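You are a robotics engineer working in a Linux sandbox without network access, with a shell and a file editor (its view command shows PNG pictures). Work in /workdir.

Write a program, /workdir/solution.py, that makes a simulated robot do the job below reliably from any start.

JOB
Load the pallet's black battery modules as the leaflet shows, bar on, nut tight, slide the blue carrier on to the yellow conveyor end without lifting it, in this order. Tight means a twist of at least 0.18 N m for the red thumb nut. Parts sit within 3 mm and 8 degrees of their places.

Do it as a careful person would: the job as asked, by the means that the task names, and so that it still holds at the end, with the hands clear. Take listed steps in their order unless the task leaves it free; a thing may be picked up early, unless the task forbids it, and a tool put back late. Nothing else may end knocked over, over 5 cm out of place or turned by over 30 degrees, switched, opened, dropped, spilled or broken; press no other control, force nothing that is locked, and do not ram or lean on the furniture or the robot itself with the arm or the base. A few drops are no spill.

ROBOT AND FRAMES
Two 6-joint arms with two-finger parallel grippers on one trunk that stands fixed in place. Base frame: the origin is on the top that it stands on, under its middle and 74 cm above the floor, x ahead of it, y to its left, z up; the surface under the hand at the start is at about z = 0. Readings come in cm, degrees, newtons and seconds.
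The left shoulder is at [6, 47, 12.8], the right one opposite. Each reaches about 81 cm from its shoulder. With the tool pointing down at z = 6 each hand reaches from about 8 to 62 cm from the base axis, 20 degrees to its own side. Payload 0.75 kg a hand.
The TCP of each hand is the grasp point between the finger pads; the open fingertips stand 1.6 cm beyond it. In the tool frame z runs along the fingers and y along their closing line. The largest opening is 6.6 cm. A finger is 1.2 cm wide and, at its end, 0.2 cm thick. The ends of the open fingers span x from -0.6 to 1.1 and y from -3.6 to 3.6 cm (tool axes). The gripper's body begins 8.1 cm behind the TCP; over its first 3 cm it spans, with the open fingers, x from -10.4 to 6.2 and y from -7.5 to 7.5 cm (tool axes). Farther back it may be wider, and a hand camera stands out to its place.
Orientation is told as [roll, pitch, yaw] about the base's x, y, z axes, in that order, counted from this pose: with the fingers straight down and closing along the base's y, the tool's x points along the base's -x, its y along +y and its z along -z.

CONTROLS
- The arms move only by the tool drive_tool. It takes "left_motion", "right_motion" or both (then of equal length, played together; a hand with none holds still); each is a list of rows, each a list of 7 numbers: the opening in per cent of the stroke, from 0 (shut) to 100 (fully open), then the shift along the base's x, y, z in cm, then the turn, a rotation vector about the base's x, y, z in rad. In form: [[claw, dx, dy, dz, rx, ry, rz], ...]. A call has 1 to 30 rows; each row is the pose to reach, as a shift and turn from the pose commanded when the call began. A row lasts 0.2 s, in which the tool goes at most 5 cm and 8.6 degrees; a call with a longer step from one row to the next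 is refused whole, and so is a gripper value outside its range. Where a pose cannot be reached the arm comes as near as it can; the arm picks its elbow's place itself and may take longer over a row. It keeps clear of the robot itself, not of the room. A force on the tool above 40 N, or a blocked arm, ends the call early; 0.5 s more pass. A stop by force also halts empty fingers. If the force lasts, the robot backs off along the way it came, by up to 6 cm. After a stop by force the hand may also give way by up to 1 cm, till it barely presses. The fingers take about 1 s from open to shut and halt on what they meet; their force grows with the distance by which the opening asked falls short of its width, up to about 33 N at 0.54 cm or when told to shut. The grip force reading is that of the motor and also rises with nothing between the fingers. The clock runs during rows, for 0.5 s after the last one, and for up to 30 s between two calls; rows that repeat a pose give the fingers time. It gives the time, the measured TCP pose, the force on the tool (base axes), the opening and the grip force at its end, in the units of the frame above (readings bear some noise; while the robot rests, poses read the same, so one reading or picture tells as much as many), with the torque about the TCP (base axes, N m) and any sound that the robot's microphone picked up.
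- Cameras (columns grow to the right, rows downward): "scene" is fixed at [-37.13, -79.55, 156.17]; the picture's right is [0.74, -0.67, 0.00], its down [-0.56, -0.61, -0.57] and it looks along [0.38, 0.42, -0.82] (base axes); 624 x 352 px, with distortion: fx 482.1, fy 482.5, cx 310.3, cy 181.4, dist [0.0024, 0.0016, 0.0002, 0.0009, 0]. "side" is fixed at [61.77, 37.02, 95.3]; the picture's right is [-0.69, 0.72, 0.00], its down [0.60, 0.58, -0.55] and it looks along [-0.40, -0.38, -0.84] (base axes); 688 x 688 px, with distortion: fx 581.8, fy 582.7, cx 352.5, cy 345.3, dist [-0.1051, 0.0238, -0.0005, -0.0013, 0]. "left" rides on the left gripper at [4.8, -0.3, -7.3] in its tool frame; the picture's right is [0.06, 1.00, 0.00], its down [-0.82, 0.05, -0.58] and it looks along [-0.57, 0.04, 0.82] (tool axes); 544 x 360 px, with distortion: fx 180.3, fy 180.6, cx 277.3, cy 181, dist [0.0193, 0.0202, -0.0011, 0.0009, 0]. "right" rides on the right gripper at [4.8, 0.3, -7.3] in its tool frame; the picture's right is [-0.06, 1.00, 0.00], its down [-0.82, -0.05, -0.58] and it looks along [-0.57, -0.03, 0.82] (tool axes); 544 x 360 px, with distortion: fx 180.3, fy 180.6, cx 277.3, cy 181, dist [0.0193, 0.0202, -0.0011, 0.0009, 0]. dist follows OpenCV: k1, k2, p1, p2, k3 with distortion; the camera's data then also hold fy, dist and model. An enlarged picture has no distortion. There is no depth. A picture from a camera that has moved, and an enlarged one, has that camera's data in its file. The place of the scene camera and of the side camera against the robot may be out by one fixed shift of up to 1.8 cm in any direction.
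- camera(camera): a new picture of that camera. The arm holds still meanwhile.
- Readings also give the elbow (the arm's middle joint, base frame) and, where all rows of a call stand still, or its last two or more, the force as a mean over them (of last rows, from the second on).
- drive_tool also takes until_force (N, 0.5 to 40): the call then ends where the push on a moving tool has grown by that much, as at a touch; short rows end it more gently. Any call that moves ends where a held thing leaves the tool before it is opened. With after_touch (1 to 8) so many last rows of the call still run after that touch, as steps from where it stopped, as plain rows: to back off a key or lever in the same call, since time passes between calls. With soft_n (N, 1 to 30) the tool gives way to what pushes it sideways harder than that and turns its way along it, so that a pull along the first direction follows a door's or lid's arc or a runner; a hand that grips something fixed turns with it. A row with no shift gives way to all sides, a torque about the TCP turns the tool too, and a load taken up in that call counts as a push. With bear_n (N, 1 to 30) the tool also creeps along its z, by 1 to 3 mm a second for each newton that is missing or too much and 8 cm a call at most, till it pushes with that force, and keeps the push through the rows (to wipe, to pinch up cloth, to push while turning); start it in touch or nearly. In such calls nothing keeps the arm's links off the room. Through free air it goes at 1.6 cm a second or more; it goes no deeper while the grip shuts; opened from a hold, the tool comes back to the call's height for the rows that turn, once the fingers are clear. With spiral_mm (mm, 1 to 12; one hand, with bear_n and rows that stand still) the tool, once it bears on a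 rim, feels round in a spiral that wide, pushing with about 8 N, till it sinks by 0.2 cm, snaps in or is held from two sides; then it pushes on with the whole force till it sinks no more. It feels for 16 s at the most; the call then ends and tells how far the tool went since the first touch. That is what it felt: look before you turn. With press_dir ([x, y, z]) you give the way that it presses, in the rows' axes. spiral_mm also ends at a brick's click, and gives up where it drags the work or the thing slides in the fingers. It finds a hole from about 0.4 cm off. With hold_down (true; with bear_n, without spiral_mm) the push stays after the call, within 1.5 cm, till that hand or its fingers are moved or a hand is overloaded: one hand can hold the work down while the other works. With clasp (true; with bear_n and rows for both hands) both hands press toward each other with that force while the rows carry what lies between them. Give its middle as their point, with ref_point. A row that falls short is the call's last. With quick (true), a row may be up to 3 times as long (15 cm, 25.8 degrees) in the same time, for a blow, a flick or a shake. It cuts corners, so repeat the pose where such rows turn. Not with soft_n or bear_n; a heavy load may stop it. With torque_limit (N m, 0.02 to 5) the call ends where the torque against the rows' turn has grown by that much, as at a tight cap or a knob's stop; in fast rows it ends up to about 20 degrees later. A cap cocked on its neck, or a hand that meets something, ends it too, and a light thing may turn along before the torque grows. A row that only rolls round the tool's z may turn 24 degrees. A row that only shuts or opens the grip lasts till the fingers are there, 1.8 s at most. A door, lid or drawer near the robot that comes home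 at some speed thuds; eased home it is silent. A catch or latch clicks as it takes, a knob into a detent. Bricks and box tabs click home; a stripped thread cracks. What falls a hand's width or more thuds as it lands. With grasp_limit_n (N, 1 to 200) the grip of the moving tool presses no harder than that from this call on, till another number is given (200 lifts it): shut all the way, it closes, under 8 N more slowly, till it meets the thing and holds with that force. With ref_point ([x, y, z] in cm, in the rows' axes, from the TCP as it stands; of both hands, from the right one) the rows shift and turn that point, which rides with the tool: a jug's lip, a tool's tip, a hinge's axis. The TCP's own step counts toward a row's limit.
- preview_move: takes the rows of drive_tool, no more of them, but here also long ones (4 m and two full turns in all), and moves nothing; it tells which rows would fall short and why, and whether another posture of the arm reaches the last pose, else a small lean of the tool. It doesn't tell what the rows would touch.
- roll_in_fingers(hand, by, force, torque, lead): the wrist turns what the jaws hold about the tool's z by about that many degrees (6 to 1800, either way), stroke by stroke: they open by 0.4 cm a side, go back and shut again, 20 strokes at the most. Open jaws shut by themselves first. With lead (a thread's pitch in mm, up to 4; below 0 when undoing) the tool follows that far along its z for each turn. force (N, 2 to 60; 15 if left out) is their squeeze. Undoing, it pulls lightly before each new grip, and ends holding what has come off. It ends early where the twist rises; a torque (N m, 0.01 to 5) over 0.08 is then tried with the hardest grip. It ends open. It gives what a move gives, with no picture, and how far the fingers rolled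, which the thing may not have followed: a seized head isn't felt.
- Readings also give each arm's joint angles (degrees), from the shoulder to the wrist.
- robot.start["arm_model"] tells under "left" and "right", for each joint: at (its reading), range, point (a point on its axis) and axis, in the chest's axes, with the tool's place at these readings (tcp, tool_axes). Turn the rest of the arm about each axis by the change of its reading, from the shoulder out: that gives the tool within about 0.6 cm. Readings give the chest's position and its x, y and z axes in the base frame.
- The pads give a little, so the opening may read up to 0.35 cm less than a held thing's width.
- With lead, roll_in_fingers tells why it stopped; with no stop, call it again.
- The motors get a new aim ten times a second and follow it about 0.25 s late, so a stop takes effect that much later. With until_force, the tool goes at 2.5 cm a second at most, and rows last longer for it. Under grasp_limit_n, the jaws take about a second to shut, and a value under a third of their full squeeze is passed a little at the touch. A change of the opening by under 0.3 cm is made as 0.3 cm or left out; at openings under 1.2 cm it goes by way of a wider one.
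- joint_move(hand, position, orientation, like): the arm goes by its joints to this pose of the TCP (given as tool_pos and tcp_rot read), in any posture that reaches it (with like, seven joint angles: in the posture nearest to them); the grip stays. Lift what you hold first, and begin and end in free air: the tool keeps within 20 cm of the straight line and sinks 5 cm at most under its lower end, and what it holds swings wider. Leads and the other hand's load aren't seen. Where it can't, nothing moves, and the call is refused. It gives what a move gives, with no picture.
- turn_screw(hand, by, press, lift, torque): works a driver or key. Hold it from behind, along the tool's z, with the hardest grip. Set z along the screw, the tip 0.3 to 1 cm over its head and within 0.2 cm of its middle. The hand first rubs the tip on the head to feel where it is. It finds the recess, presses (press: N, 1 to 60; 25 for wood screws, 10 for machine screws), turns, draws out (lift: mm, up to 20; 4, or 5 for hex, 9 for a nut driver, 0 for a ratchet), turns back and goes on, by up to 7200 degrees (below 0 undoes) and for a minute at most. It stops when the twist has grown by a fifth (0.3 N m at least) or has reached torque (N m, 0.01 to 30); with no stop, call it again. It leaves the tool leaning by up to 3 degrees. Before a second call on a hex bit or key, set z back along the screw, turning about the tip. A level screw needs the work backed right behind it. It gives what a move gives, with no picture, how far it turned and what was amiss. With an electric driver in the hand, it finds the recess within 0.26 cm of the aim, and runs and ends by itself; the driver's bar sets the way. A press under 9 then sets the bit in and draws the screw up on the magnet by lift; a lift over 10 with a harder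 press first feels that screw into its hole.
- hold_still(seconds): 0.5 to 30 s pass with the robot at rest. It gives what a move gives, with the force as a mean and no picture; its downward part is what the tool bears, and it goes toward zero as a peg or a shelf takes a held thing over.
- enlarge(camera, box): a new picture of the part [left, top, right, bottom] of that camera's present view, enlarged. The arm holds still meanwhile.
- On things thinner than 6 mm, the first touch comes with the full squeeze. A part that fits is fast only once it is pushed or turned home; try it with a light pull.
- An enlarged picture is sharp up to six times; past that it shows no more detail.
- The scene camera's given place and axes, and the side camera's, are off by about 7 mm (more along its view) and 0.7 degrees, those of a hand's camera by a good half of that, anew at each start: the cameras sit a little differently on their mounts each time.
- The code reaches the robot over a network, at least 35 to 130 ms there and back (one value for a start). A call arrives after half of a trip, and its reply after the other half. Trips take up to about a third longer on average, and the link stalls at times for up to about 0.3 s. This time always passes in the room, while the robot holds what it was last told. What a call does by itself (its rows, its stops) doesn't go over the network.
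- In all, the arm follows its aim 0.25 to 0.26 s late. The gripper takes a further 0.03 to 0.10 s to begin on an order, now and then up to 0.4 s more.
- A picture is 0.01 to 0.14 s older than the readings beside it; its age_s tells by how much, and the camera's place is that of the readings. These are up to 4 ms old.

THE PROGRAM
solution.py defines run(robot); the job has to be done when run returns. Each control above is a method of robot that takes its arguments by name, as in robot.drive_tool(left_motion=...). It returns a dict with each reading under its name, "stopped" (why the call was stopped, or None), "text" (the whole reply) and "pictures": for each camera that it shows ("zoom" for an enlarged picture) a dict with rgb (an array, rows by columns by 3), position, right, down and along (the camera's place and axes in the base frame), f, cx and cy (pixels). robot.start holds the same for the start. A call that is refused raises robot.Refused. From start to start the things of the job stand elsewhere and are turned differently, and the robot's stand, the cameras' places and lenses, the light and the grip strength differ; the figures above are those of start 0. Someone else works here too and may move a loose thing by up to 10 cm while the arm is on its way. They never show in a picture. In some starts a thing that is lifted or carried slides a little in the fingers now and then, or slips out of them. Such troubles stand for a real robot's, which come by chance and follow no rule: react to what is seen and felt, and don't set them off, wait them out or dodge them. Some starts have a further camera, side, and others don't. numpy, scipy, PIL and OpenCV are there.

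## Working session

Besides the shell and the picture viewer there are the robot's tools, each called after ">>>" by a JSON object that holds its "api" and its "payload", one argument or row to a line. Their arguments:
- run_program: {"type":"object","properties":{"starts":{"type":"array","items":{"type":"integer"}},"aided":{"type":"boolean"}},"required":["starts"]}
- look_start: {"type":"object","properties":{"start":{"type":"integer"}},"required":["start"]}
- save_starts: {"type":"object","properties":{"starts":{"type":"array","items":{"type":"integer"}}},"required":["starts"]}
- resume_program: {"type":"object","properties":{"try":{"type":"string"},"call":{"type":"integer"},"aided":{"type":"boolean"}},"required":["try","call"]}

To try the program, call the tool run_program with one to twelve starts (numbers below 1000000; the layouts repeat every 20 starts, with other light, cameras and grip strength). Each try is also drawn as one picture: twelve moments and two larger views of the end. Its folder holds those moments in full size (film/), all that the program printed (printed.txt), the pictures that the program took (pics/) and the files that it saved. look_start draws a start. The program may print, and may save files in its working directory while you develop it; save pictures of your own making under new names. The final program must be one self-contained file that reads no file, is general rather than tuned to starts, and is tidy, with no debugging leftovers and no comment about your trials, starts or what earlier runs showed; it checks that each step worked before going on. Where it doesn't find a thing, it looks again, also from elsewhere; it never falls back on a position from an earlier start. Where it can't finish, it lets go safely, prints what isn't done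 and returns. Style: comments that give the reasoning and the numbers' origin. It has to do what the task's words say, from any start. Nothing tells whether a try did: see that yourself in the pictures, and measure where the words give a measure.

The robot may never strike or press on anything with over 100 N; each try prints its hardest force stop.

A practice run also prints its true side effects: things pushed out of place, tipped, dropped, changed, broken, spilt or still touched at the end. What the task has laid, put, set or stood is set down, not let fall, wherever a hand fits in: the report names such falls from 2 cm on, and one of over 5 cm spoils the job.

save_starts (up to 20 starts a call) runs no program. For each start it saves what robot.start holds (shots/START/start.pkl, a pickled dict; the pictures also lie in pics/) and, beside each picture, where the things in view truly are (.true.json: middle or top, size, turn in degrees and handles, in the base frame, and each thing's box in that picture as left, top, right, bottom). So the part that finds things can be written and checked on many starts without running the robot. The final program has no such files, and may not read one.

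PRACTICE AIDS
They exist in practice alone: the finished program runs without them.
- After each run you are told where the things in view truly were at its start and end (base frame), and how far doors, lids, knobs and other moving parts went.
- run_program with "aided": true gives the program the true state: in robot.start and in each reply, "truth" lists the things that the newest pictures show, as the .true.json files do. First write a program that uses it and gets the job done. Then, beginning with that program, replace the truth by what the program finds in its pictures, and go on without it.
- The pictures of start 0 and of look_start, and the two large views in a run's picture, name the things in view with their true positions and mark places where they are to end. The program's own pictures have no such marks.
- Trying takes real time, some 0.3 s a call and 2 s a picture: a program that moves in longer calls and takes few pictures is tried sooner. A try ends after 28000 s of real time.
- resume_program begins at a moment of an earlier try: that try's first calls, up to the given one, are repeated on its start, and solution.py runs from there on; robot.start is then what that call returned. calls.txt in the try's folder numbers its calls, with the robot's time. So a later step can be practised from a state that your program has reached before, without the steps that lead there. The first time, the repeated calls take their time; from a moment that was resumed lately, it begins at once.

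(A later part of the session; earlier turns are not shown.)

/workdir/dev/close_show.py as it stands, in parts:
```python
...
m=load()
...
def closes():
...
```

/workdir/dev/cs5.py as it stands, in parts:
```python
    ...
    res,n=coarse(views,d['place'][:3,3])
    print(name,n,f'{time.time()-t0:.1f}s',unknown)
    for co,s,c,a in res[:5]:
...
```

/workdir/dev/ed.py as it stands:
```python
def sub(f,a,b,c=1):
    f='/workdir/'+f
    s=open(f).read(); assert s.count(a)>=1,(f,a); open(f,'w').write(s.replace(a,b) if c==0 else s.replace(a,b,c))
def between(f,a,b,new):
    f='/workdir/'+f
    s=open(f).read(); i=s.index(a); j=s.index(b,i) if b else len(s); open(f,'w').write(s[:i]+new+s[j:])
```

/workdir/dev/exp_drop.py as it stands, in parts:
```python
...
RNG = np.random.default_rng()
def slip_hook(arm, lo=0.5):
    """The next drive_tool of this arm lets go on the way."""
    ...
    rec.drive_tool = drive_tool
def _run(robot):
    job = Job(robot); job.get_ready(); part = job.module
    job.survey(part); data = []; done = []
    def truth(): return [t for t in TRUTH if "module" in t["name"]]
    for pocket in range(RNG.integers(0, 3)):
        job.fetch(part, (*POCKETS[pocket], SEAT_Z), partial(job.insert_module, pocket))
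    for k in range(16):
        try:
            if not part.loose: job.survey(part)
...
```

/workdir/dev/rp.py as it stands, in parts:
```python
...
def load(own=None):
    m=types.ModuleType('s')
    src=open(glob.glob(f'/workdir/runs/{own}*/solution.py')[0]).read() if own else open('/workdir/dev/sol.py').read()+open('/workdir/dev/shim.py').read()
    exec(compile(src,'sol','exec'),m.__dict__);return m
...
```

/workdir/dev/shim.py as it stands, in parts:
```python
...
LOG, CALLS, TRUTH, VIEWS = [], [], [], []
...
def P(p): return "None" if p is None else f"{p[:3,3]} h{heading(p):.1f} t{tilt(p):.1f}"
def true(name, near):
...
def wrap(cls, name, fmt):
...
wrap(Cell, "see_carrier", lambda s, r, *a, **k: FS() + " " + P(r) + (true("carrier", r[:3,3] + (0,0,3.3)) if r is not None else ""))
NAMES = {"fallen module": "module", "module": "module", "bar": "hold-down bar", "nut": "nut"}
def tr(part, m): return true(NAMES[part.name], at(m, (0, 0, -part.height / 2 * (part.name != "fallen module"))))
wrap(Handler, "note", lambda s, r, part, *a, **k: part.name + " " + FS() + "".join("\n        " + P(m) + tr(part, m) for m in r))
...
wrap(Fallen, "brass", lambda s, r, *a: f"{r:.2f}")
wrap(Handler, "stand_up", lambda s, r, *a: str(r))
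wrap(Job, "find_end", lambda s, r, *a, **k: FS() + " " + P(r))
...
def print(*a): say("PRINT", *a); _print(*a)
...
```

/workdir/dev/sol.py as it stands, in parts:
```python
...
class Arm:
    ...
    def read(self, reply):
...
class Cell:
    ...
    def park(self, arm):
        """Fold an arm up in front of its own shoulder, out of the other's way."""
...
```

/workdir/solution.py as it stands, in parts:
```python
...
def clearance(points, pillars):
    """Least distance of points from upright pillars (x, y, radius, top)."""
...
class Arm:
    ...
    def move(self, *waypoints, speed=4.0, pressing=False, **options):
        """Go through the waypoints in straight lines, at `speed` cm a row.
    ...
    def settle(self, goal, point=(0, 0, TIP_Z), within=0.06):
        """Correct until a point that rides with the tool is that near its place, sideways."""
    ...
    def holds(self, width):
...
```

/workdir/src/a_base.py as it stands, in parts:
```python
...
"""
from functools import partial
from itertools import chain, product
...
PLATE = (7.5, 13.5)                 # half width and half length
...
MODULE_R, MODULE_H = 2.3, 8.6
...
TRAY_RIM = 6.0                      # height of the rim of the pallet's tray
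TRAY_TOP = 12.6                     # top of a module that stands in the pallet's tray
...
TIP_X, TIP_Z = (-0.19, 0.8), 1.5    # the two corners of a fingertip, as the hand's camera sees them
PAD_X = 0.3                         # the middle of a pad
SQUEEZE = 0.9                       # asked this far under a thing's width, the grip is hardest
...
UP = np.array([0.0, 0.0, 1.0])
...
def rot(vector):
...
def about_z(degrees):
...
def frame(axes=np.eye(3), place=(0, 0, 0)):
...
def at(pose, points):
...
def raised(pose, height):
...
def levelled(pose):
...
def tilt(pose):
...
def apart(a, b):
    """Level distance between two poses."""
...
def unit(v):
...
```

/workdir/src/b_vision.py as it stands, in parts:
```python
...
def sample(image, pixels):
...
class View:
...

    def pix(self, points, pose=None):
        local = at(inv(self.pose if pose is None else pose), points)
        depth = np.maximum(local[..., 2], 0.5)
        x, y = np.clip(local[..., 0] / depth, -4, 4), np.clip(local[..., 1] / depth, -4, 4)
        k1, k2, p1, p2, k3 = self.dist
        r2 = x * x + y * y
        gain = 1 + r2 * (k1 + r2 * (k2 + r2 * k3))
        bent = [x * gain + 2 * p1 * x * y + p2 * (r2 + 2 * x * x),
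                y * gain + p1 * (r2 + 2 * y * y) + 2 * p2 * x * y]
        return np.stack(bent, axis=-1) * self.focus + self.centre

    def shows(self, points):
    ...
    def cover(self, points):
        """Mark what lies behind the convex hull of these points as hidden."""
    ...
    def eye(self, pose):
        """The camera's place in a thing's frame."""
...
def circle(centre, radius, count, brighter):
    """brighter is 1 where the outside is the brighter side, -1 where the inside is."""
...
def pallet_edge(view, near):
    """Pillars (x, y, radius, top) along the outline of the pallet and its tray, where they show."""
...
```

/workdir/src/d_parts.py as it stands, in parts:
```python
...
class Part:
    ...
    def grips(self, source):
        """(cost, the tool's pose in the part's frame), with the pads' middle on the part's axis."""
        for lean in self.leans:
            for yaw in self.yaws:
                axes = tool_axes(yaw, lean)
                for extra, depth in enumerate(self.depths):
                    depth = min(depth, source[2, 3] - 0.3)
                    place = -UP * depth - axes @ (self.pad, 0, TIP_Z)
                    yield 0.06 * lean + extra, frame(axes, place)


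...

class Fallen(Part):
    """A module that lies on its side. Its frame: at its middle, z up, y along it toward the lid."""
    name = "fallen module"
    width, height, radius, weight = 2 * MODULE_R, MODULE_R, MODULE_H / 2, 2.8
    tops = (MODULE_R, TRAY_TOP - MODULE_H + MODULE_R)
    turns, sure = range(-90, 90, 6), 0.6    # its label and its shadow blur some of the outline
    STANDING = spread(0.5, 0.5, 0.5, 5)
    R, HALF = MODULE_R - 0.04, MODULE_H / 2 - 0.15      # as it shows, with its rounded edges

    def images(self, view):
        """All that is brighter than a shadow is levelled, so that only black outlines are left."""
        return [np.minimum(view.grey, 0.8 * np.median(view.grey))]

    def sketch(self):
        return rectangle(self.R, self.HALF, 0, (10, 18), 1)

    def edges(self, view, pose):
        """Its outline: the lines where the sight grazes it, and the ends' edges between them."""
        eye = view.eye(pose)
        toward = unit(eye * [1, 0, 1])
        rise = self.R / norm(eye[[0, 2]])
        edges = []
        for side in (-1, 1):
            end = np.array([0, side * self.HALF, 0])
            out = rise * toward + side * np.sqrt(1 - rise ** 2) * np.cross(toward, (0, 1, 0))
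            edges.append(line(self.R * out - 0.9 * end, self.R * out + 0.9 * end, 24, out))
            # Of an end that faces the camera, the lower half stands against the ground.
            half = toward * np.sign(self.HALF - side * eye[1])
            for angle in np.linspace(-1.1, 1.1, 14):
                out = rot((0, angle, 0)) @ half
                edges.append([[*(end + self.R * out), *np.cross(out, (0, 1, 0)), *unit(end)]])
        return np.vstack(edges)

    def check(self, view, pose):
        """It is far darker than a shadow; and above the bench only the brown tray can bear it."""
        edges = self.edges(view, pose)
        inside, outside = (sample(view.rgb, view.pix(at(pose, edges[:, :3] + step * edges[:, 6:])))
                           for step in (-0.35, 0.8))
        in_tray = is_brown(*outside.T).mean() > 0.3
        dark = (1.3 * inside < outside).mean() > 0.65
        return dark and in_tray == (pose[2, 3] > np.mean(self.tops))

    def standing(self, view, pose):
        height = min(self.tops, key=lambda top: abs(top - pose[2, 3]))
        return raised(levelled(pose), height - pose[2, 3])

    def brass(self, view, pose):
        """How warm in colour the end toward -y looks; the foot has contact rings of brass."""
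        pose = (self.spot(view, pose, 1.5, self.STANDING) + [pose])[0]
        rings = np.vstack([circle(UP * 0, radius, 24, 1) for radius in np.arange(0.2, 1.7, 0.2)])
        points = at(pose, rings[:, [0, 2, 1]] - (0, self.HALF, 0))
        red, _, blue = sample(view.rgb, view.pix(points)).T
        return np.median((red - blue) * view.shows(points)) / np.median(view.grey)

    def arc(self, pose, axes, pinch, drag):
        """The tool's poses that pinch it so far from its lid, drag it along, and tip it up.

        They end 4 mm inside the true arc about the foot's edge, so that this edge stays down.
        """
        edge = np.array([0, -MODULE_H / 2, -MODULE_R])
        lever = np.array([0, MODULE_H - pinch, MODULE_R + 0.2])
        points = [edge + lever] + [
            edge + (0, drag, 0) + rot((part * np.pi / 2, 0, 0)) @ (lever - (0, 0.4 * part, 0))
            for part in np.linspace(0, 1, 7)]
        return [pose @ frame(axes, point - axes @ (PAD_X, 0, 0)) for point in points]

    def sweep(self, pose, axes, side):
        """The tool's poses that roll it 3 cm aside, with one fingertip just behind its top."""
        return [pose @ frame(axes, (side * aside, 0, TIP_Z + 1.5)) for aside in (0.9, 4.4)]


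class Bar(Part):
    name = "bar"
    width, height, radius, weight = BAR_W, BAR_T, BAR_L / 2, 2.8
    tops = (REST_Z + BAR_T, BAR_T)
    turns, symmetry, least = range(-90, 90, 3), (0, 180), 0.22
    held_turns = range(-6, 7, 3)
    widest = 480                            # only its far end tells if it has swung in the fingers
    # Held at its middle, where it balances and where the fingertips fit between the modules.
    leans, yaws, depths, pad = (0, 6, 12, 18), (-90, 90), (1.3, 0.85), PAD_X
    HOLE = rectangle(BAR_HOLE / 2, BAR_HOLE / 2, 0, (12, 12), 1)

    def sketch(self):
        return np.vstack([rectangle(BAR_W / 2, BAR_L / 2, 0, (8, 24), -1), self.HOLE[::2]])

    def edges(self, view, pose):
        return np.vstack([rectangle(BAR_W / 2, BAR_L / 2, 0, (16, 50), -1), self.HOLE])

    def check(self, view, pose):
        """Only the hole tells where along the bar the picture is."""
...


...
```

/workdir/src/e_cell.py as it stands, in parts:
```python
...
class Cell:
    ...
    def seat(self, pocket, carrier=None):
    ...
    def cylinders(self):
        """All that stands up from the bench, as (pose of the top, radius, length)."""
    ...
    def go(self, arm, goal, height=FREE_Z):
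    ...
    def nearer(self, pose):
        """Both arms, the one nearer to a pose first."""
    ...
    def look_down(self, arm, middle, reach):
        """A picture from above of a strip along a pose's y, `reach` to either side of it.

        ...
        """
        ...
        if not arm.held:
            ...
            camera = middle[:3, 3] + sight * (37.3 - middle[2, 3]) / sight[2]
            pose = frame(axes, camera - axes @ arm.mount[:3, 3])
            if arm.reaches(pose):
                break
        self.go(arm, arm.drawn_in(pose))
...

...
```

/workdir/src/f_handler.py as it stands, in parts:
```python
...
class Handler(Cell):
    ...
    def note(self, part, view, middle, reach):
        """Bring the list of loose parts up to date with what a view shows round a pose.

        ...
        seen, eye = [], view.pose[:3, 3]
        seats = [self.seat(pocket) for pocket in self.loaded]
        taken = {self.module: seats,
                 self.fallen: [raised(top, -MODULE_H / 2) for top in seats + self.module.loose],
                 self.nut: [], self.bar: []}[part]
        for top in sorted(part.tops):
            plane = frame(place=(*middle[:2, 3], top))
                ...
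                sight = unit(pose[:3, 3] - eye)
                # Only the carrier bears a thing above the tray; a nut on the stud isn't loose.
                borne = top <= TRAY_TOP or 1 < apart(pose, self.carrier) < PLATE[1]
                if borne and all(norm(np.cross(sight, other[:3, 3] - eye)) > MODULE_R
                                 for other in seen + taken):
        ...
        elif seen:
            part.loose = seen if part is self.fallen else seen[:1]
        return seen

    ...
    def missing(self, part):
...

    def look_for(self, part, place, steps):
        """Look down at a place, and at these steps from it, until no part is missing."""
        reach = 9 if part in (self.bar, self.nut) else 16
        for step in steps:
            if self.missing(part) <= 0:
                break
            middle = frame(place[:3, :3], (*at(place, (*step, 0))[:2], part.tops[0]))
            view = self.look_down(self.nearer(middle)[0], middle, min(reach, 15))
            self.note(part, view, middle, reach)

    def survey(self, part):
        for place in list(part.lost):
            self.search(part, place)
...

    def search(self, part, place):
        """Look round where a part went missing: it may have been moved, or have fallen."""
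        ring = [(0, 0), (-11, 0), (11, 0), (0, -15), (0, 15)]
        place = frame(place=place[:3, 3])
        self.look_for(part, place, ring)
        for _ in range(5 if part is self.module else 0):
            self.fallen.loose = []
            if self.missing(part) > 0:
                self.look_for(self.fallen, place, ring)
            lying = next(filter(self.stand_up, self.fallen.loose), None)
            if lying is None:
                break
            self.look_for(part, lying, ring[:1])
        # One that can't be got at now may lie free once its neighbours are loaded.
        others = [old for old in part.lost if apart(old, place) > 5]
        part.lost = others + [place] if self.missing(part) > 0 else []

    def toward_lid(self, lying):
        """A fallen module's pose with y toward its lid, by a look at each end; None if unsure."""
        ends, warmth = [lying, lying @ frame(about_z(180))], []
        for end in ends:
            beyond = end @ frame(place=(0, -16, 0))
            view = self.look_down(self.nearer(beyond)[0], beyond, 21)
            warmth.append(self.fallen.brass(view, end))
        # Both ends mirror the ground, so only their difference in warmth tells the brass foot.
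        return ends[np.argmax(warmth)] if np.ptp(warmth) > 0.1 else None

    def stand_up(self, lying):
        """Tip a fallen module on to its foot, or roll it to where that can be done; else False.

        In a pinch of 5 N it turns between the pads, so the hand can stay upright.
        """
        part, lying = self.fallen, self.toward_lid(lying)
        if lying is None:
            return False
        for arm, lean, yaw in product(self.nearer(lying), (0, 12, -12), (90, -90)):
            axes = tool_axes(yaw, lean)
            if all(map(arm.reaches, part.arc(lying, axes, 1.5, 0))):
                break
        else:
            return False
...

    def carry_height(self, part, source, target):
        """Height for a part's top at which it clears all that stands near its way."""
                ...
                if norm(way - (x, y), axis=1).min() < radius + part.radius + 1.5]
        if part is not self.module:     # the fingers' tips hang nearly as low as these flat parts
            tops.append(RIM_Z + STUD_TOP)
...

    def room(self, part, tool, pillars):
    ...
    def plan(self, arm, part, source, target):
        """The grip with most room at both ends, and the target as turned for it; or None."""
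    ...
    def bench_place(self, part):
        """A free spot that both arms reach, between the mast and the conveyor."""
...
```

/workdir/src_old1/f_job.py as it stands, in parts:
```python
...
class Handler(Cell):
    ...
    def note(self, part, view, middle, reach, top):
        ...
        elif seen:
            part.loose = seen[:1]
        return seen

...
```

```bash
cd /workdir && cp -r src src_ok030 && cd dev && cat > edit1.py <<'EOF'
from ed import *
between('src/d_parts.py','class Fallen(Part):','class Bar(Part):','''class Fallen(Part):
    """A module that lies or leans. Its frame: at its middle, x level, y along it and not downward.

    It may rest on anything, so several views have to agree on its black outline.
    """
    width, height, radius = 2 * MODULE_R, MODULE_H - 1.5, MODULE_H / 2
    symmetry = (0, 180)
    leans, yaws, depths, pad = (0, 12, -12, 18), (90, -90), (TIP_Z,), PAD_X
    R, HALF = MODULE_R - 0.04, MODULE_H / 2 - 0.1       # as it shows, with its rounded edges
    # The outline: the two lines where the sight grazes it, and half of each end's edge.
    ALONG = np.c_[[*np.linspace(-0.85, 0.85, 6)] * 2 + [-1] * 5 + [1] * 5]
    ROUND = np.radians(np.c_[[-90] * 6 + [90] * 6 + [-60, -30, 0, 30, 60] * 2])
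    AXES = np.array([about_z(yaw) @ (0, np.cos(slope), np.sin(slope))
                     for slope in np.radians([0, 22, 45, 67])
                     for yaw in np.arange(0, 360 if slope else 180, 22.5 / np.cos(slope))])

    def contrast(self, views, middles, axes, margin):
        """For many poses at once: how much of the outline, this wide, is black on its inside."""
        total, count, middles, axes = 0, 0, middles[:, None], axes[..., None, :]
        for view in views:
            sight = view.pose[:3, 3] - middles
            ahead = (sight * axes).sum(axis=2, keepdims=True)
            toward = unit(sight - ahead * axes)
            # Of an end that faces the camera, it is the far half that stands against the ground.
            out = (np.cos(self.ROUND) * toward * np.sign(self.HALF - self.ALONG * ahead)
                   + np.sin(self.ROUND) * np.cross(toward, axes))
            inner, outer = (view.pix(middles + self.ALONG * (self.HALF + step) * axes
                                     + (self.R + step) * out) for step in (-margin, margin))
            free = sample(view.free, inner) * sample(view.free, outer)
            step = np.clip(2 * (sample(view.black, inner) - sample(view.black, outer)), -0.3, 1)
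            total, count = total + (step * free).sum(axis=1), count + free.sum(axis=1)
        return total / (count + 15)         # so that a glimpse in one view isn't enough

    def refine(self, views, middle, axis):
        """Follow the best of a shrinking cloud of poses; gives the contrast and the pose."""
        rng = np.random.default_rng(0)
        for margin in np.geomspace(0.8, 0.2, 10):
            middles = middle + rng.normal(0, 0.7 * margin, (200, 3))
            axes = unit(axis + rng.normal(0, 0.2 * margin, (200, 3)))
            best = np.argsort(-self.contrast(views, middles, axes, margin))[:8]
            middle, axis = middles[best].mean(axis=0), unit(axes[best].mean(axis=0))
        y = axis if axis[2] > 0 else -axis
        x = unit(np.cross(y, UP))
        pose = frame(np.c_[x, y, np.cross(x, y)], middle)
        return self.contrast(views, middle[None], axis, 0.3)[0], pose

    def find(self, views, place, reach, least):
        """Poses within reach of a place that have at least that contrast, the best first."""
        grid = np.mgrid[-reach:reach:1.25, -reach:reach:1.25, MODULE_R:12:1.5].reshape(3, -1).T
        grid, votes = grid + place[:3, 3] * [1, 1, 0], 0
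        for view in views:      # its middle looks black in most views, once the label is closed
            black, pixels = cv2.dilate(view.black, np.ones((15, 15))), view.pix(grid)
            votes = votes + sample(view.free, pixels) * ((sample(black, pixels) > 0.5) - 0.6)
        grid, fits, found = grid[votes > 0], [], []
        if len(grid):
            scores = np.array([self.contrast(views, grid, axis, 0.9) for axis in self.AXES])
            for _ in range(10):
                axis, k = np.unravel_index(np.argmax(scores), scores.shape)
                fits.append(self.refine(views, grid[k], self.AXES[axis]))
                scores[:, norm(grid - grid[k], axis=1) < 2.5] = -1
        for score, pose in sorted(fits, key=lambda fit: -fit[0]):
            if score > least and all(apart(pose, other) > 2 * MODULE_R for other in found):
                found.append(pose)
        return found

    def brass(self, view, pose):
        """How warm in colour the end toward -y looks; the foot has contact rings of brass."""
        rings = np.vstack([circle(UP * 0, radius, 24, 1) for radius in np.arange(0.2, 1.7, 0.2)])
        points = at(pose, rings[:, [0, 2, 1]] - (0, self.HALF, 0))
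        red, _, blue = sample(view.rgb, view.pix(points)).T
        return np.median((red - blue) * view.shows(points)) / np.median(view.grey)

    def arc(self, pose, grip, pinch, drag=0):
        """The tool's poses that pinch it so far from its +y end, drag it along, and tip it up.

        They go by 15 degrees and end 4 mm inside the true arc, so that the other end stays down.
        """
        edge = np.array([0, -MODULE_H / 2, -MODULE_R])
        lever = np.array([0, MODULE_H - pinch, MODULE_R + 0.2])
        points = [edge + lever] + [
            edge + (0, drag, 0) + rot((part * np.pi / 2, 0, 0)) @ (lever - (0, 0.4 * part, 0))
            for part in np.linspace(0, 1, 7)]
        return [pose @ frame(place=point) @ grip for point in points]

    def sweep(self, pose, grip, side):
        """The tool's poses that roll it 3 cm aside, with one fingertip just behind its top."""
        return [pose @ frame(place=(side * aside, 0, TIP_Z + 1.5)) @ grip for aside in (0.9, 4.4)]


''')
sub('src/d_parts.py','yield 0.06 * lean + extra','yield 0.06 * abs(lean) + extra')
sub('src/b_vision.py','''    def pix(self, points, pose=None):''','''    @cached_property
    def black(self):
        """From 0 where the picture is bright or coloured to 1 where it is as black as a module."""
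        rgb = cv2.GaussianBlur(self.rgb, (0, 0), 1)
        light = rgb.max(axis=2) + 1.5 * np.ptp(rgb, axis=2)
        # A module sends back a quarter of what the bench does, a shadow hardly under 0.8 of it.
        light = np.clip(light / np.percentile(light, 60), 0.25, 0.8)
        return (np.log(light / 0.8) / np.log(0.25 / 0.8)).astype(np.float32)

    def pix(self, points, pose=None):''')
sub('src/a_base.py','from functools import partial','from functools import cached_property, partial')
sub('src/e_cell.py','''            pose = frame(axes, camera - axes @ arm.mount[:3, 3])
''','''            pose = frame(axes, camera - axes @ arm.mount[:3, 3])
            pose[0, 3] = max(pose[0, 3], 13)    # farther back, the hand would meet the mast
''')
sub('src/f_handler.py','''        seats = [self.seat(pocket) for pocket in self.loaded]
        taken = {self.module: seats,
                 self.fallen: [raised(top, -MODULE_H / 2) for top in seats + self.module.loose],
                 self.nut: [], self.bar: []}[part]
''','''        taken = [self.seat(pocket) for pocket in self.loaded if part is self.module]
''')
sub('src/f_handler.py','''                # Only the carrier bears a thing above the tray; a nut on the stud isn't loose.
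                borne = top <= TRAY_TOP or 1 < apart(pose, self.carrier) < PLATE[1]
''','''                # Only the conveyor bears a thing above the tray; a nut on the stud isn't loose.
                borne = top <= TRAY_TOP or 1 < apart(pose, self.carrier) < PLATE[1] + 3
''')
sub('src/f_handler.py','''part.loose = seen if part is self.fallen else seen[:1]''','''part.loose = seen[:1]''')
between('src/f_handler.py','    def look_for(self','    def survey(self','''    def look_for(self, part, place, steps):
        """Look down at these steps from a place until no part is missing; gives the pictures."""
        reach, views = 16 if part is self.module else 9, []
        for step in steps:
            if self.missing(part) <= 0:
                break
            middle = frame(place[:3, :3], (*at(place, (*step, 0))[:2], part.tops[0]))
            views.append(self.look_down(self.nearer(middle)[0], middle, min(reach, 15)))
            self.note(part, views[-1], middle, reach)
        return views

''')
between('src/f_handler.py','    def search(self','    def carry_height(self','''    def search(self, part, place):
        """Look round where a part went missing: it may have been moved, or have fallen."""
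        place = frame(place=place[:3, 3])
        # One that can't be got at now may lie free once its neighbours are loaded.
        part.lost = [old for old in part.lost if apart(old, place) > 5] + [place]
        views = self.look_for(part, place, [(0, 0), (-11, 0), (11, 0), (0, -15), (0, 15)])
        if part is self.module and self.missing(part) > 0:
            for guess in self.spot_fallen(views, place, 24, 0.38)[:3]:
                self.set_upright(guess)
        if self.missing(part) <= 0:
            part.lost, self.fallen.loose = [], []

    def spot_fallen(self, views, place, reach, least):
        """Poses of fallen modules in these views, with all that is known to stand masked out."""
        for view, (top, radius, length) in product(views, self.cylinders()):
            view.cover(at(top, np.vstack([circle(-UP * down, radius, 12, 1)[:, :3]
                                          for down in (0, length)])))
        return self.fallen.find(views, place, reach, least)

    def set_upright(self, place):
        """If a module lies near a place, get it back on its foot, if need be on the bench."""
        for _ in range(5):
            place = frame(place=(*place[:2, 3], TRAY_RIM))
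            views = self.look_for(self.module, place, [(0, 0)])
            if self.missing(self.module) <= 0:
                return
            for step in (0, 12), (12, 0), (0, -12), (-12, 0):
                aside = frame(about_z(90 * bool(step[0])), at(place, (*step, 0)))
                views.append(self.look_down(self.nearer(place)[0], aside, 20))
            found = self.spot_fallen(views, place, 7, 0.47)
            if not found:
                return
            self.fallen.loose = found[:1]
            pillars = np.vstack([self.pillars(found[0]), *pallet_edge(views[0], found[0])])
            place = self.stand_up(found[0], pillars)
            if place is None:
                place = self.lay_on_bench(found[0])
            if place is None:
                return

    def toward_lid(self, lying):
        """A level module's pose with y toward its lid, by a look at each end; None if unsure."""
        ends, warmth = [lying, lying @ frame(about_z(180))], []
        for end in ends:
            view = self.look_down(self.nearer(lying)[0], end @ frame(place=(0, -16, 0)), 21)
            # An end that the camera can't get in front of tells nothing.
            warmth.append(self.fallen.brass(view, end) if view.eye(end)[1] < -9 else np.nan)
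        # Both ends mirror the ground, so only their difference in warmth tells the brass foot.
        return ends[np.argmax(warmth)] if np.ptp(warmth) > 0.1 else None

    def straddle(self, arm, tool):
        """Feel the way down to a fallen module with open fingers."""
        arm.opening = self.fallen.opening
        self.go(arm, raised(tool, 4))
        arm.move(tool, speed=0.5, until_force=15)
        arm.settle(tool, within=0.2)

    def guide(self, arm, way, pinched=True):
        """Lead a fallen module along a way, and let go. In a 5 N pinch it turns between the pads."""
        if pinched:
            arm.grip(self.fallen.width - SQUEEZE, force=5)
        if not pinched or arm.holds(self.fallen.width):
            arm.move(*way, speed=1.2, pressing=True)
            arm.move(arm.pose, pressing=True)
        arm.grip(self.fallen.opening)
        arm.move(raised(arm.pose, 5), speed=2)

    def stand_up(self, lying, pillars):
        """Tip a module on to its foot, or roll it to where that can be done; gives where it is.

        That takes level ground, the bench or the tray's floor; elsewhere it gives None.
        """
        part = self.fallen
        heights = np.array([MODULE_R, TRAY_TOP - MODULE_H + MODULE_R])
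        off = min(heights - lying[2, 3], key=abs)
        if tilt(lying) > 10 or abs(off) > 0.7:
            return None
        lying = self.toward_lid(raised(levelled(lying), off))
        if lying is None:
            return None
        grips = [(arm, grip) for arm in self.nearer(lying) for _, grip in part.grips(lying)
                 if all(map(arm.reaches, part.arc(lying, grip, 1.5)))]
        for (arm, grip), side, drag, pinch in product(grips[:1], (0, -1, 1), (0, 2.5, 5), (1.5, 3)):
            arc = part.arc(lying @ frame(place=(3 * side, 0, 0)), grip, pinch, drag)
            way = part.sweep(lying, grip, side) if side else arc
            if (clearance(arc[-1][None, :3, 3] * [1, 1, 0], pillars) > MODULE_R + 0.7
                    and all(self.room(part, pose, pillars) > -0.2 for pose in arc + way)):
                self.straddle(arm, way[0])
                self.guide(arm, way[1:], pinched=not side)
                return arm.pose
        return None

    def lay_on_bench(self, lying):
        """Carry a module that leans, or can't be stood up where it is, to the bench; gives where."""
        part, slope = self.fallen, tilt(lying)
        # Level, it balances at its middle; steep, it hangs from its upper end.
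        above_middle = MODULE_R * np.sin(np.radians(slope))
        source = levelled(lying @ frame(place=(0, above_middle, 0.2)))
        spot = raised(self.bench_place(part), MODULE_R - part.height)
        if any(apart(spot, other) < 10 for other in self.module.loose):
            return None
        for arm in self.nearer(source):
            if plan := self.plan(arm, part, source, spot):
                grip, spot = plan
                way = part.arc(spot, grip, MODULE_H / 2 - above_middle)[round(slope / 15) + 1::-1]
                self.straddle(arm, source @ grip)
                arm.grip(part.width - SQUEEZE)
                if arm.holds(part.width):
                    self.go(arm, raised(way[0], 1.5), self.carry_height(part, source, spot))
                    arm.move(way[0], speed=0.5, pressing=True)
                self.guide(arm, way)
                return arm.pose
        return None

''')
sub('src/f_handler.py','''        if part is not self.module:     # the fingers' tips hang nearly as low as these flat parts''','''        if part in (self.bar, self.nut):    # the fingertips hang nearly as low as these flat parts''')
EOF
python3 edit1.py && cd .. && ./build.sh && awk 'length>100{print FILENAME": "FNR}' src/*.py; wc -l solution.py
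```

```text
src/f_handler.py: 126
src/f_handler.py: 161
1792 solution.py
```

```bash
cd /workdir/dev && cat > edit2.py <<'EOF'
from ed import *
sub('src/f_handler.py','''            view = self.look_down(self.nearer(lying)[0], end @ frame(place=(0, -16, 0)), 21)
''','''            beyond = end @ frame(place=(0, -16, 0))
            view = self.look_down(self.nearer(beyond)[0], beyond, 21)
''')
sub('src/f_handler.py','"""Lead a fallen module along a way, and let go. In a 5 N pinch it turns between the pads."""','"""Lead a fallen module along a way and let go. In a 5 N pinch it turns between the pads."""')
sub('src/f_handler.py','''"""Carry a module that leans, or can't be stood up where it is, to the bench; gives where."""''','''"""Carry a module that can't be stood up where it is to the bench; gives where it lies."""''')
sub('dev/shim.py','''wrap(Handler, "stand_up", lambda s, r, *a: str(r))''','''wrap(Handler, "stand_up", lambda s, r, *a: P(r))
wrap(Handler, "lay_on_bench", lambda s, r, *a: P(r))
wrap(Fallen, "refine", lambda s, r, *a: r[0] > 0.35 and f"{r[0]:.2f} " + P(r[1]) + true("module", r[1][:3, 3]))
wrap(Fallen, "find", lambda s, r, *a: f"{len(a[0])} views:" + "".join("\\n        " + P(p) for p in r))''')
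sub('dev/shim.py','''NAMES = {"fallen module": "module", "module"''','''NAMES = {"module"''')
sub('dev/shim.py','''-part.height / 2 * (part.name != "fallen module")''','''-part.height / 2''')
EOF
python3 edit2.py && cd .. && ./build.sh && awk 'length>100{print FILENAME": "FNR}' src/*.py; cd dev; cat > cs7.py <<'EOF'
from close_show import *
import time
F=Fallen()
def cover(views,known):
    for v in views:
        for top in known: v.cover(at(top,np.vstack([circle(UP*z,2.3,12,1)[:,:3] for z in(0,-8.6)])))
for name,views,d,c,guess,t in closes():
    t0=time.time();cover(views,d['loose']);m.LOG.clear()
    res=F.find(views,frame(place=guess),7,0.47)
    print(name,c,t['tilt'],f'{time.time()-t0:.1f}s',[(f'{90-tilt(p):.0f}',(p[:3,3]-c).round(1)) for p in res],sorted(l.split()[3 if l[1]==' ' else 2] for l in m.LOG if 'refine' in l)[::-1])
EOF
OMP_NUM_THREADS=1 python3 cs7.py
```

```text
start119/0 [38.  17.   7.5] 109 1.0s [('77', array([0.3, 0. , 0.7]))] ['0.57', '0.56', '0.44', '0.42', '0.41', '0.40']
start119/1 [11.7 24.4  2.3] 90 0.8s [('88', array([ 0.9, -0. ,  0.4]))] ['0.67', '0.67', '0.47', '0.47', '0.43', '0.41']
start119/2 [33.7 17.4  7.5] 109 0.8s [('68', array([ 0.6, -0. ,  0.1]))] ['0.61', '0.61', '0.47', '0.45', '0.41', '0.36']
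start119/3 [16.9 -7.   2.3] 90 0.7s [('90', array([0.8, 0. , 0.4]))] ['0.72', '0.72', '0.47', '0.42', '0.40', '0.36', '0.36']
start119/5 [31.7 11.9  7.8] 115 0.9s [('71', array([ 0.6, -0. , -0.1]))] ['0.58', '0.51', '0.48', '0.45', '0.44', '0.44', '0.43', '0.42', '0.36', '0.36']
start119/5 [40.6 21.9  6.3] 90 0.9s [('82', array([0.8, 0.3, 0.4])), ('29', array([-6.8, -8.1,  3.9]))] ['0.54', '0.52', '0.47', '0.46', '0.45', '0.41', '0.41', '0.41', '0.40', '0.36']
start120/1 [28.4  5.8  7.6] 68 0.9s [('67', array([ 0.1, -0.2,  0.1]))] ['0.67', '0.43', '0.41', '0.41', '0.40']
start120/3 [21.2 16.5  2.3] 90 0.8s [('88', array([ 0.3, -0.1,  0.4]))] ['0.62', '0.62', '0.60', '0.49', '0.44', '0.39', '0.38', '0.38']
start120/3 [27.3  5.7  7.6] 57 0.9s [('55', array([ 0.2, -0.1,  0.1]))] ['0.64', '0.63', '0.44', '0.40', '0.39', '0.38', '0.36']
start122/1 [ 14.5 -12.1   2.3] 90 0.8s [('87', array([0.6, 0. , 0.1]))] ['0.69', '0.69', '0.69', '0.43', '0.40', '0.39', '0.38', '0.36']
start122/2 [25.4 12.6  6.3] 90 0.8s [('88', array([ 0.9, -0.2,  0.1]))] ['0.64', '0.58', '0.45', '0.40', '0.36']
start123/0 [24.6  2.2  9.3] 90 0.9s [('87', array([-0.5, -0.1, -0.3]))] ['0.68', '0.47', '0.43', '0.42', '0.39', '0.37']
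start125/2 [24.   8.6  6.3] 90 0.8s [('90', array([ 0. , -0.5, -0.3]))] ['0.66', '0.66', '0.66', '0.38', '0.37', '0.35']
start125/4 [ 16.2 -12.9   2.3] 90 0.7s [('90', array([-0.3, -0.4, -0.1]))] ['0.78', '0.78', '0.44', '0.40', '0.40', '0.40', '0.37', '0.37']
```

```bash
cd /workdir/dev && python3 - <<'EOF'
from ed import *
sub('src/f_handler.py','self.spot_fallen(views, place, 7, 0.47)','self.spot_fallen(views, place, 7, 0.5)')
s=open('/workdir/dev/exp_drop.py').read()
s=s[:s.index('def _run(robot):')]+'''
_carry = Handler.carry
DROPS = [0]
def carry(s, arm, goal):
    if arm.held is s.module and DROPS[0] < 5 and RNG.random() < 0.55 and apart(arm.pose, goal) > 8:
        DROPS[0] += 1
        _go = s.go
        def go(*a):
            del s.go
            s.park(s.right if arm is s.left else s.left)
            slip_hook(arm, 0.35)
            _go(*a)
        s.go = go
    try: _carry(s, arm, goal)
    finally:
        if "drive_tool" in vars(arm.robot): del arm.robot.drive_tool
Handler.carry = carry
for name in ("fit_bar", "fit_nut", "send_off"): setattr(Job, name, lambda s: None)
'''
open('/workdir/dev/exp_slip.py','w').write(s)
EOF
cd .. && ./build.sh dev/shim.py dev/exp_slip.py
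```

```text
(no output)
```

>>> {"api": "run_program", "payload": {
  "starts": [120,119,123],
  "aided": true
}}

```text
start 120: the program ran to its end; ended at 1534 s after 938 calls; force stops 0; side effects: none; picture: runs/033_start120/film.png
truly, at the start (base frame, cm): compact battery module middle [40.2, 34.3, 8.3], turned -109.0 degrees; compact battery module middle [40.0, 27.5, 8.3], turned -60.0 degrees; compact battery module middle [39.5, 20.8, 8.3], turned -128.0 degrees; compact battery module middle [39.2, 14.0, 8.3], turned -95.0 degrees; compact battery module middle [31.2, 34.6, 8.3], turned -78.0 degrees; compact battery module middle [30.9, 27.8, 8.3], turned -87.0 degrees; compact battery module middle [30.8, 21.1, 8.3], turned -109.0 degrees; compact battery module middle [30.6, 14.2, 8.3], turned -119.0 degrees; hold-down bar middle [42.7, -28.5, 5.5], turned -83.0 degrees; red thumb nut middle [44.7, -44.9, 5.7], turned -83.0 degrees; blue carrier middle [27.5, -10.2, 10.4], turned -90.0 degrees; shallow cardboard tray middle [35.3, 24.3, 5.0], turned -92.0 degrees; quarter pallet middle [35.3, 24.3, 1.8], turned -92.0 degrees; conveyor roller middle [27.5, -24.3, 3.0], turned to 0.0 degrees (shut 0.0, open 360.0); conveyor roller middle [27.5, -29.3, 3.0], turned to 0.0 degrees (shut 0.0, open 360.0); loading leaflet middle [58.8, 7.6, 13.3], turned -96.0 degrees
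truly, at the end (base frame, cm): compact battery module middle [23.6, -13.7, 9.7], turned -90.0 degrees; compact battery module middle [23.6, -20.3, 9.7], turned -91.0 degrees; compact battery module middle [35.7, 13.9, 7.5], turned 155.0 degrees; compact battery module middle [31.5, -13.6, 9.7], turned -90.0 degrees; compact battery module middle [13.6, 8.4, 2.3], turned -120.0 degrees; compact battery module middle [31.6, -0.5, 9.7], turned -90.0 degrees; compact battery module middle [31.5, -7.1, 9.7], turned -90.0 degrees; compact battery module middle [31.5, -20.3, 9.7], turned -90.0 degrees; hold-down bar middle [42.7, -28.5, 5.5], turned -83.0 degrees; red thumb nut middle [44.7, -44.9, 5.7], turned -83.0 degrees; blue carrier middle [27.5, -10.4, 10.4], turned -90.0 degrees; conveyor roller middle [27.5, -39.4, 3.0], turned to 0.0 degrees (shut 0.0, open 360.0); conveyor roller middle [27.5, -44.5, 3.0], turned to 0.0 degrees (shut 0.0, open 360.0); conveyor roller middle [27.5, -34.4, 3.0], turned to 0.0 degrees (shut 0.0, open 360.0); conveyor roller middle [27.5, -49.5, 3.0], turned to 0.0 degrees (shut 0.0, open 360.0); conveyor roller middle [27.5, -29.3, 3.0], turned to 0.0 degrees (shut 0.0, open 360.0)
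truly, parts that move: conveyor roller turns from 0 (shut) to 360 (open) degrees: 0 at the start, 0 to 0 on the way, 0 at the end; conveyor roller turns from 0 (shut) to 360 (open) degrees: 0 at the start, 0 to 0 on the way, 0 at the end; conveyor roller turns from 0 (shut) to 360 (open) degrees: 0 at the start, 0 to 0 on the way, 0 at the end; conveyor roller turns from 0 (shut) to 360 (open) degrees: 0 at the start, 0 to 0 on the way, 0 at the end; conveyor roller turns from 0 (shut) to 360 (open) degrees: 0 at the start, 0 to 0 on the way, 0 at the end; conveyor roller turns from 0 (shut) to 360 (open) degrees: 0 at the start, 0 to 0 on the way, 0 at the end; conveyor roller turns from 0 (shut) to 360 (open) degrees: -0 at the start, -0 to 27.6 on the way, 27.4 at the end; conveyor roller turns from 0 (shut) to 360 (open) degrees: -0 at the start, -0 to 24.5 on the way, 24.4 at the end
Calibrated on 10 pictures, with a misfit of 0.8 sigma.
The module: it slipped out of the fingers.
The module: it slipped out of the fingers.
The module: it slipped out of the fingers.
The module: it slipped out of the fingers.
The module: it is no longer where it was.
The module: it slipped out of the fingers.
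Stopped: no module is to be seen. Not done: loading the modules, putting the bar on, tightening the nut, sliding the carrier.

start 119: the program ran to its end; ended at 1480 s after 894 calls; force stops 0; side effects: none; picture: runs/033_start119/film.png
truly, at the start (base frame, cm): compact battery module middle [50.3, 36.9, 8.3], turned -111.0 degrees; compact battery module middle [49.9, 30.1, 8.3], turned -62.0 degrees; compact battery module middle [49.2, 23.4, 8.3], turned -130.0 degrees; compact battery module middle [48.6, 16.6, 8.3], turned -98.0 degrees; compact battery module middle [41.4, 37.5, 8.3], turned -80.0 degrees; compact battery module middle [40.8, 30.7, 8.3], turned -89.0 degrees; compact battery module middle [40.5, 24.0, 8.3], turned -111.0 degrees; compact battery module middle [40.0, 17.1, 8.3], turned -122.0 degrees; hold-down bar middle [48.9, -16.9, 5.5], turned -87.0 degrees; red thumb nut middle [49.8, -33.4, 5.7], turned -87.0 degrees; blue carrier middle [32.5, -5.2, 10.4], turned -90.0 degrees; conveyor roller middle [32.5, -19.3, 3.0], turned to 0.0 degrees (shut 0.0, open 360.0); conveyor roller middle [32.5, -24.3, 3.0], turned to 0.0 degrees (shut 0.0, open 360.0); conveyor roller middle [32.5, -29.4, 3.0], turned to 0.0 degrees (shut 0.0, open 360.0); bar rest middle [49.1, -20.9, 2.5], turned -87.0 degrees; conveyor roller middle [32.5, -34.4, 3.0], turned to 0.0 degrees (shut 0.0, open 360.0)
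truly, at the end (base frame, cm): compact battery module middle [28.5, -1.9, 9.7], turned -90.0 degrees; compact battery module middle [28.5, -15.0, 9.7], turned -90.0 degrees; compact battery module middle [36.5, -1.8, 9.7], turned -90.0 degrees; compact battery module middle [36.5, -8.4, 9.7], turned -89.0 degrees; compact battery module middle [28.6, -8.4, 9.7], turned -90.0 degrees; compact battery module middle [36.5, 4.7, 9.7], turned -90.0 degrees; compact battery module middle [36.5, -15.0, 9.7], turned -90.0 degrees; compact battery module middle [18.1, -40.6, 4.3], turned -74.0 degrees; hold-down bar middle [48.9, -16.9, 5.5], turned -87.0 degrees; red thumb nut middle [49.8, -33.4, 5.7], turned -87.0 degrees; blue carrier middle [32.5, -5.2, 10.4], turned -90.0 degrees; conveyor roller middle [32.5, -39.5, 3.0], turned to 0.0 degrees (shut 0.0, open 360.0); conveyor roller middle [32.5, -44.5, 3.0], turned to 0.0 degrees (shut 0.0, open 360.0); conveyor roller middle [32.5, -34.4, 3.0], turned to 0.0 degrees (shut 0.0, open 360.0); conveyor roller middle [32.5, -49.6, 3.0], turned to 0.0 degrees (shut 0.0, open 360.0); conveyor roller middle [32.5, -29.4, 3.0], turned to 0.0 degrees (shut 0.0, open 360.0)
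truly, parts that move: conveyor roller turns from 0 (shut) to 360 (open) degrees: 0 at the start, 0 to 0 on the way, 0 at the end; conveyor roller turns from 0 (shut) to 360 (open) degrees: 0 at the start, 0 to 0 on the way, 0 at the end; conveyor roller turns from 0 (shut) to 360 (open) degrees: 0 at the start, 0 to 0 on the way, 0 at the end; conveyor roller turns from 0 (shut) to 360 (open) degrees: 0 at the start, 0 to 0 on the way, 0 at the end; conveyor roller turns from 0 (shut) to 360 (open) degrees: 0 at the start, 0 to 0 on the way, 0 at the end; conveyor roller turns from 0 (shut) to 360 (open) degrees: 0 at the start, 0 to 0 on the way, 0 at the end; conveyor roller turns from 0 (shut) to 360 (open) degrees: 0 at the start, 0 to 0 on the way, 0 at the end; conveyor roller turns from 0 (shut) to 360 (open) degrees: -0 at the start, -1.8 to 4.8 on the way, 4.8 at the end
Calibrated on 10 pictures, with a misfit of 0.7 sigma.
The module: it slipped out of the fingers.
The module: it slipped out of the fingers.
The module: the hand was held up on its way.
The module: it slipped out of the fingers.
The module: it slipped out of the fingers.
The module: it slipped out of the fingers.
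The module: it is no longer where it was.
Stopped: no module is to be seen. Not done: loading the modules, putting the bar on, tightening the nut, sliding the carrier.

start 123: the program ran to its end; ended at 498 s after 307 calls; force stops 0; side effects: none; picture: runs/033_start123/film.png
truly, at the start (base frame, cm): compact battery module middle [41.3, 40.9, 8.3], turned -130.0 degrees; compact battery module middle [38.8, 34.6, 8.3], turned -81.0 degrees; compact battery module middle [35.9, 28.6, 8.3], turned -149.0 degrees; compact battery module middle [33.2, 22.3, 8.3], turned -116.0 degrees; compact battery module middle [33.1, 44.4, 8.3], turned -99.0 degrees; compact battery module middle [30.3, 38.2, 8.3], turned -108.0 degrees; compact battery module middle [27.9, 31.9, 8.3], turned -130.0 degrees; compact battery module middle [25.2, 25.6, 8.3], turned -140.0 degrees; hold-down bar middle [44.7, -27.3, 5.5], turned -90.0 degrees; red thumb nut middle [44.8, -43.8, 5.7], turned -90.0 degrees; blue carrier middle [27.5, -0.2, 10.4], turned -90.0 degrees; conveyor roller middle [27.5, -14.3, 3.0], turned to 0.0 degrees (shut 0.0, open 360.0); shallow cardboard tray middle [33.2, 33.3, 5.0], turned -113.0 degrees; conveyor roller middle [27.5, -19.3, 3.0], turned to 0.0 degrees (shut 0.0, open 360.0); quarter pallet middle [33.2, 33.3, 1.8], turned -113.0 degrees; conveyor roller middle [27.5, -24.4, 3.0], turned to 0.0 degrees (shut 0.0, open 360.0)
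truly, at the end (base frame, cm): compact battery module middle [41.3, 41.0, 8.3], turned -130.0 degrees; compact battery module middle [38.8, 34.7, 8.3], turned -81.0 degrees; compact battery module middle [13.8, -2.1, 2.3], turned -123.0 degrees; compact battery module middle [8.8, -5.6, 2.3], turned -107.0 degrees; compact battery module middle [33.1, 44.4, 8.3], turned -99.0 degrees; compact battery module middle [30.3, 38.2, 8.3], turned -108.0 degrees; compact battery module middle [12.5, 8.3, 4.3], turned -89.0 degrees; compact battery module middle [10.2, 22.4, 2.3], turned 135.0 degrees; hold-down bar middle [44.7, -27.3, 5.5], turned -90.0 degrees; red thumb nut middle [44.8, -43.8, 5.7], turned -90.0 degrees; blue carrier middle [27.5, -0.2, 10.4], turned -90.0 degrees; conveyor roller middle [27.5, -39.5, 3.0], turned to 0.0 degrees (shut 0.0, open 360.0); conveyor roller middle [27.5, -44.6, 3.0], turned to 0.0 degrees (shut 0.0, open 360.0); conveyor roller middle [27.5, -34.5, 3.0], turned to 0.0 degrees (shut 0.0, open 360.0); shallow cardboard tray middle [33.2, 33.3, 5.0], turned -113.0 degrees; conveyor roller middle [27.5, -29.4, 3.0], turned to 0.0 degrees (shut 0.0, open 360.0)
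truly, parts that move: conveyor roller turns from 0 (shut) to 360 (open) degrees: 0 at the start, 0 to 0 on the way, 0 at the end; conveyor roller turns from 0 (shut) to 360 (open) degrees: 0 at the start, 0 to 0 on the way, 0 at the end; conveyor roller turns from 0 (shut) to 360 (open) degrees: 0 at the start, 0 to 0 on the way, 0 at the end; conveyor roller turns from 0 (shut) to 360 (open) degrees: 0 at the start, 0 to 0 on the way, 0 at the end; conveyor roller turns from 0 (shut) to 360 (open) degrees: 0 at the start, 0 to 0 on the way, 0 at the end; conveyor roller turns from 0 (shut) to 360 (open) degrees: 0 at the start, 0 to 0 on the way, 0 at the end; conveyor roller turns from 0 (shut) to 360 (open) degrees: 0 at the start, 0 to 0 on the way, 0 at the end; conveyor roller turns from 0 (shut) to 360 (open) degrees: -0 at the start, -0 to -0 on the way, -0 at the end
Calibrated on 10 pictures, with a misfit of 1.0 sigma.
The module: it slipped out of the fingers.
The module: it slipped out of the fingers.
The module: it slipped out of the fingers.
The module: the hand was held up on its way.
The module: the hand was held up on its way.
The module: the hand was held up on its way.
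The module: the hand was held up on its way.
The module: the hand was held up on its way.
The module: it is no longer where it was.
The module: it is no longer where it was.
Stopped: the module couldn't be brought to its place. Not done: loading the modules, putting the bar on, tightening the nut, sliding the carrier.
```

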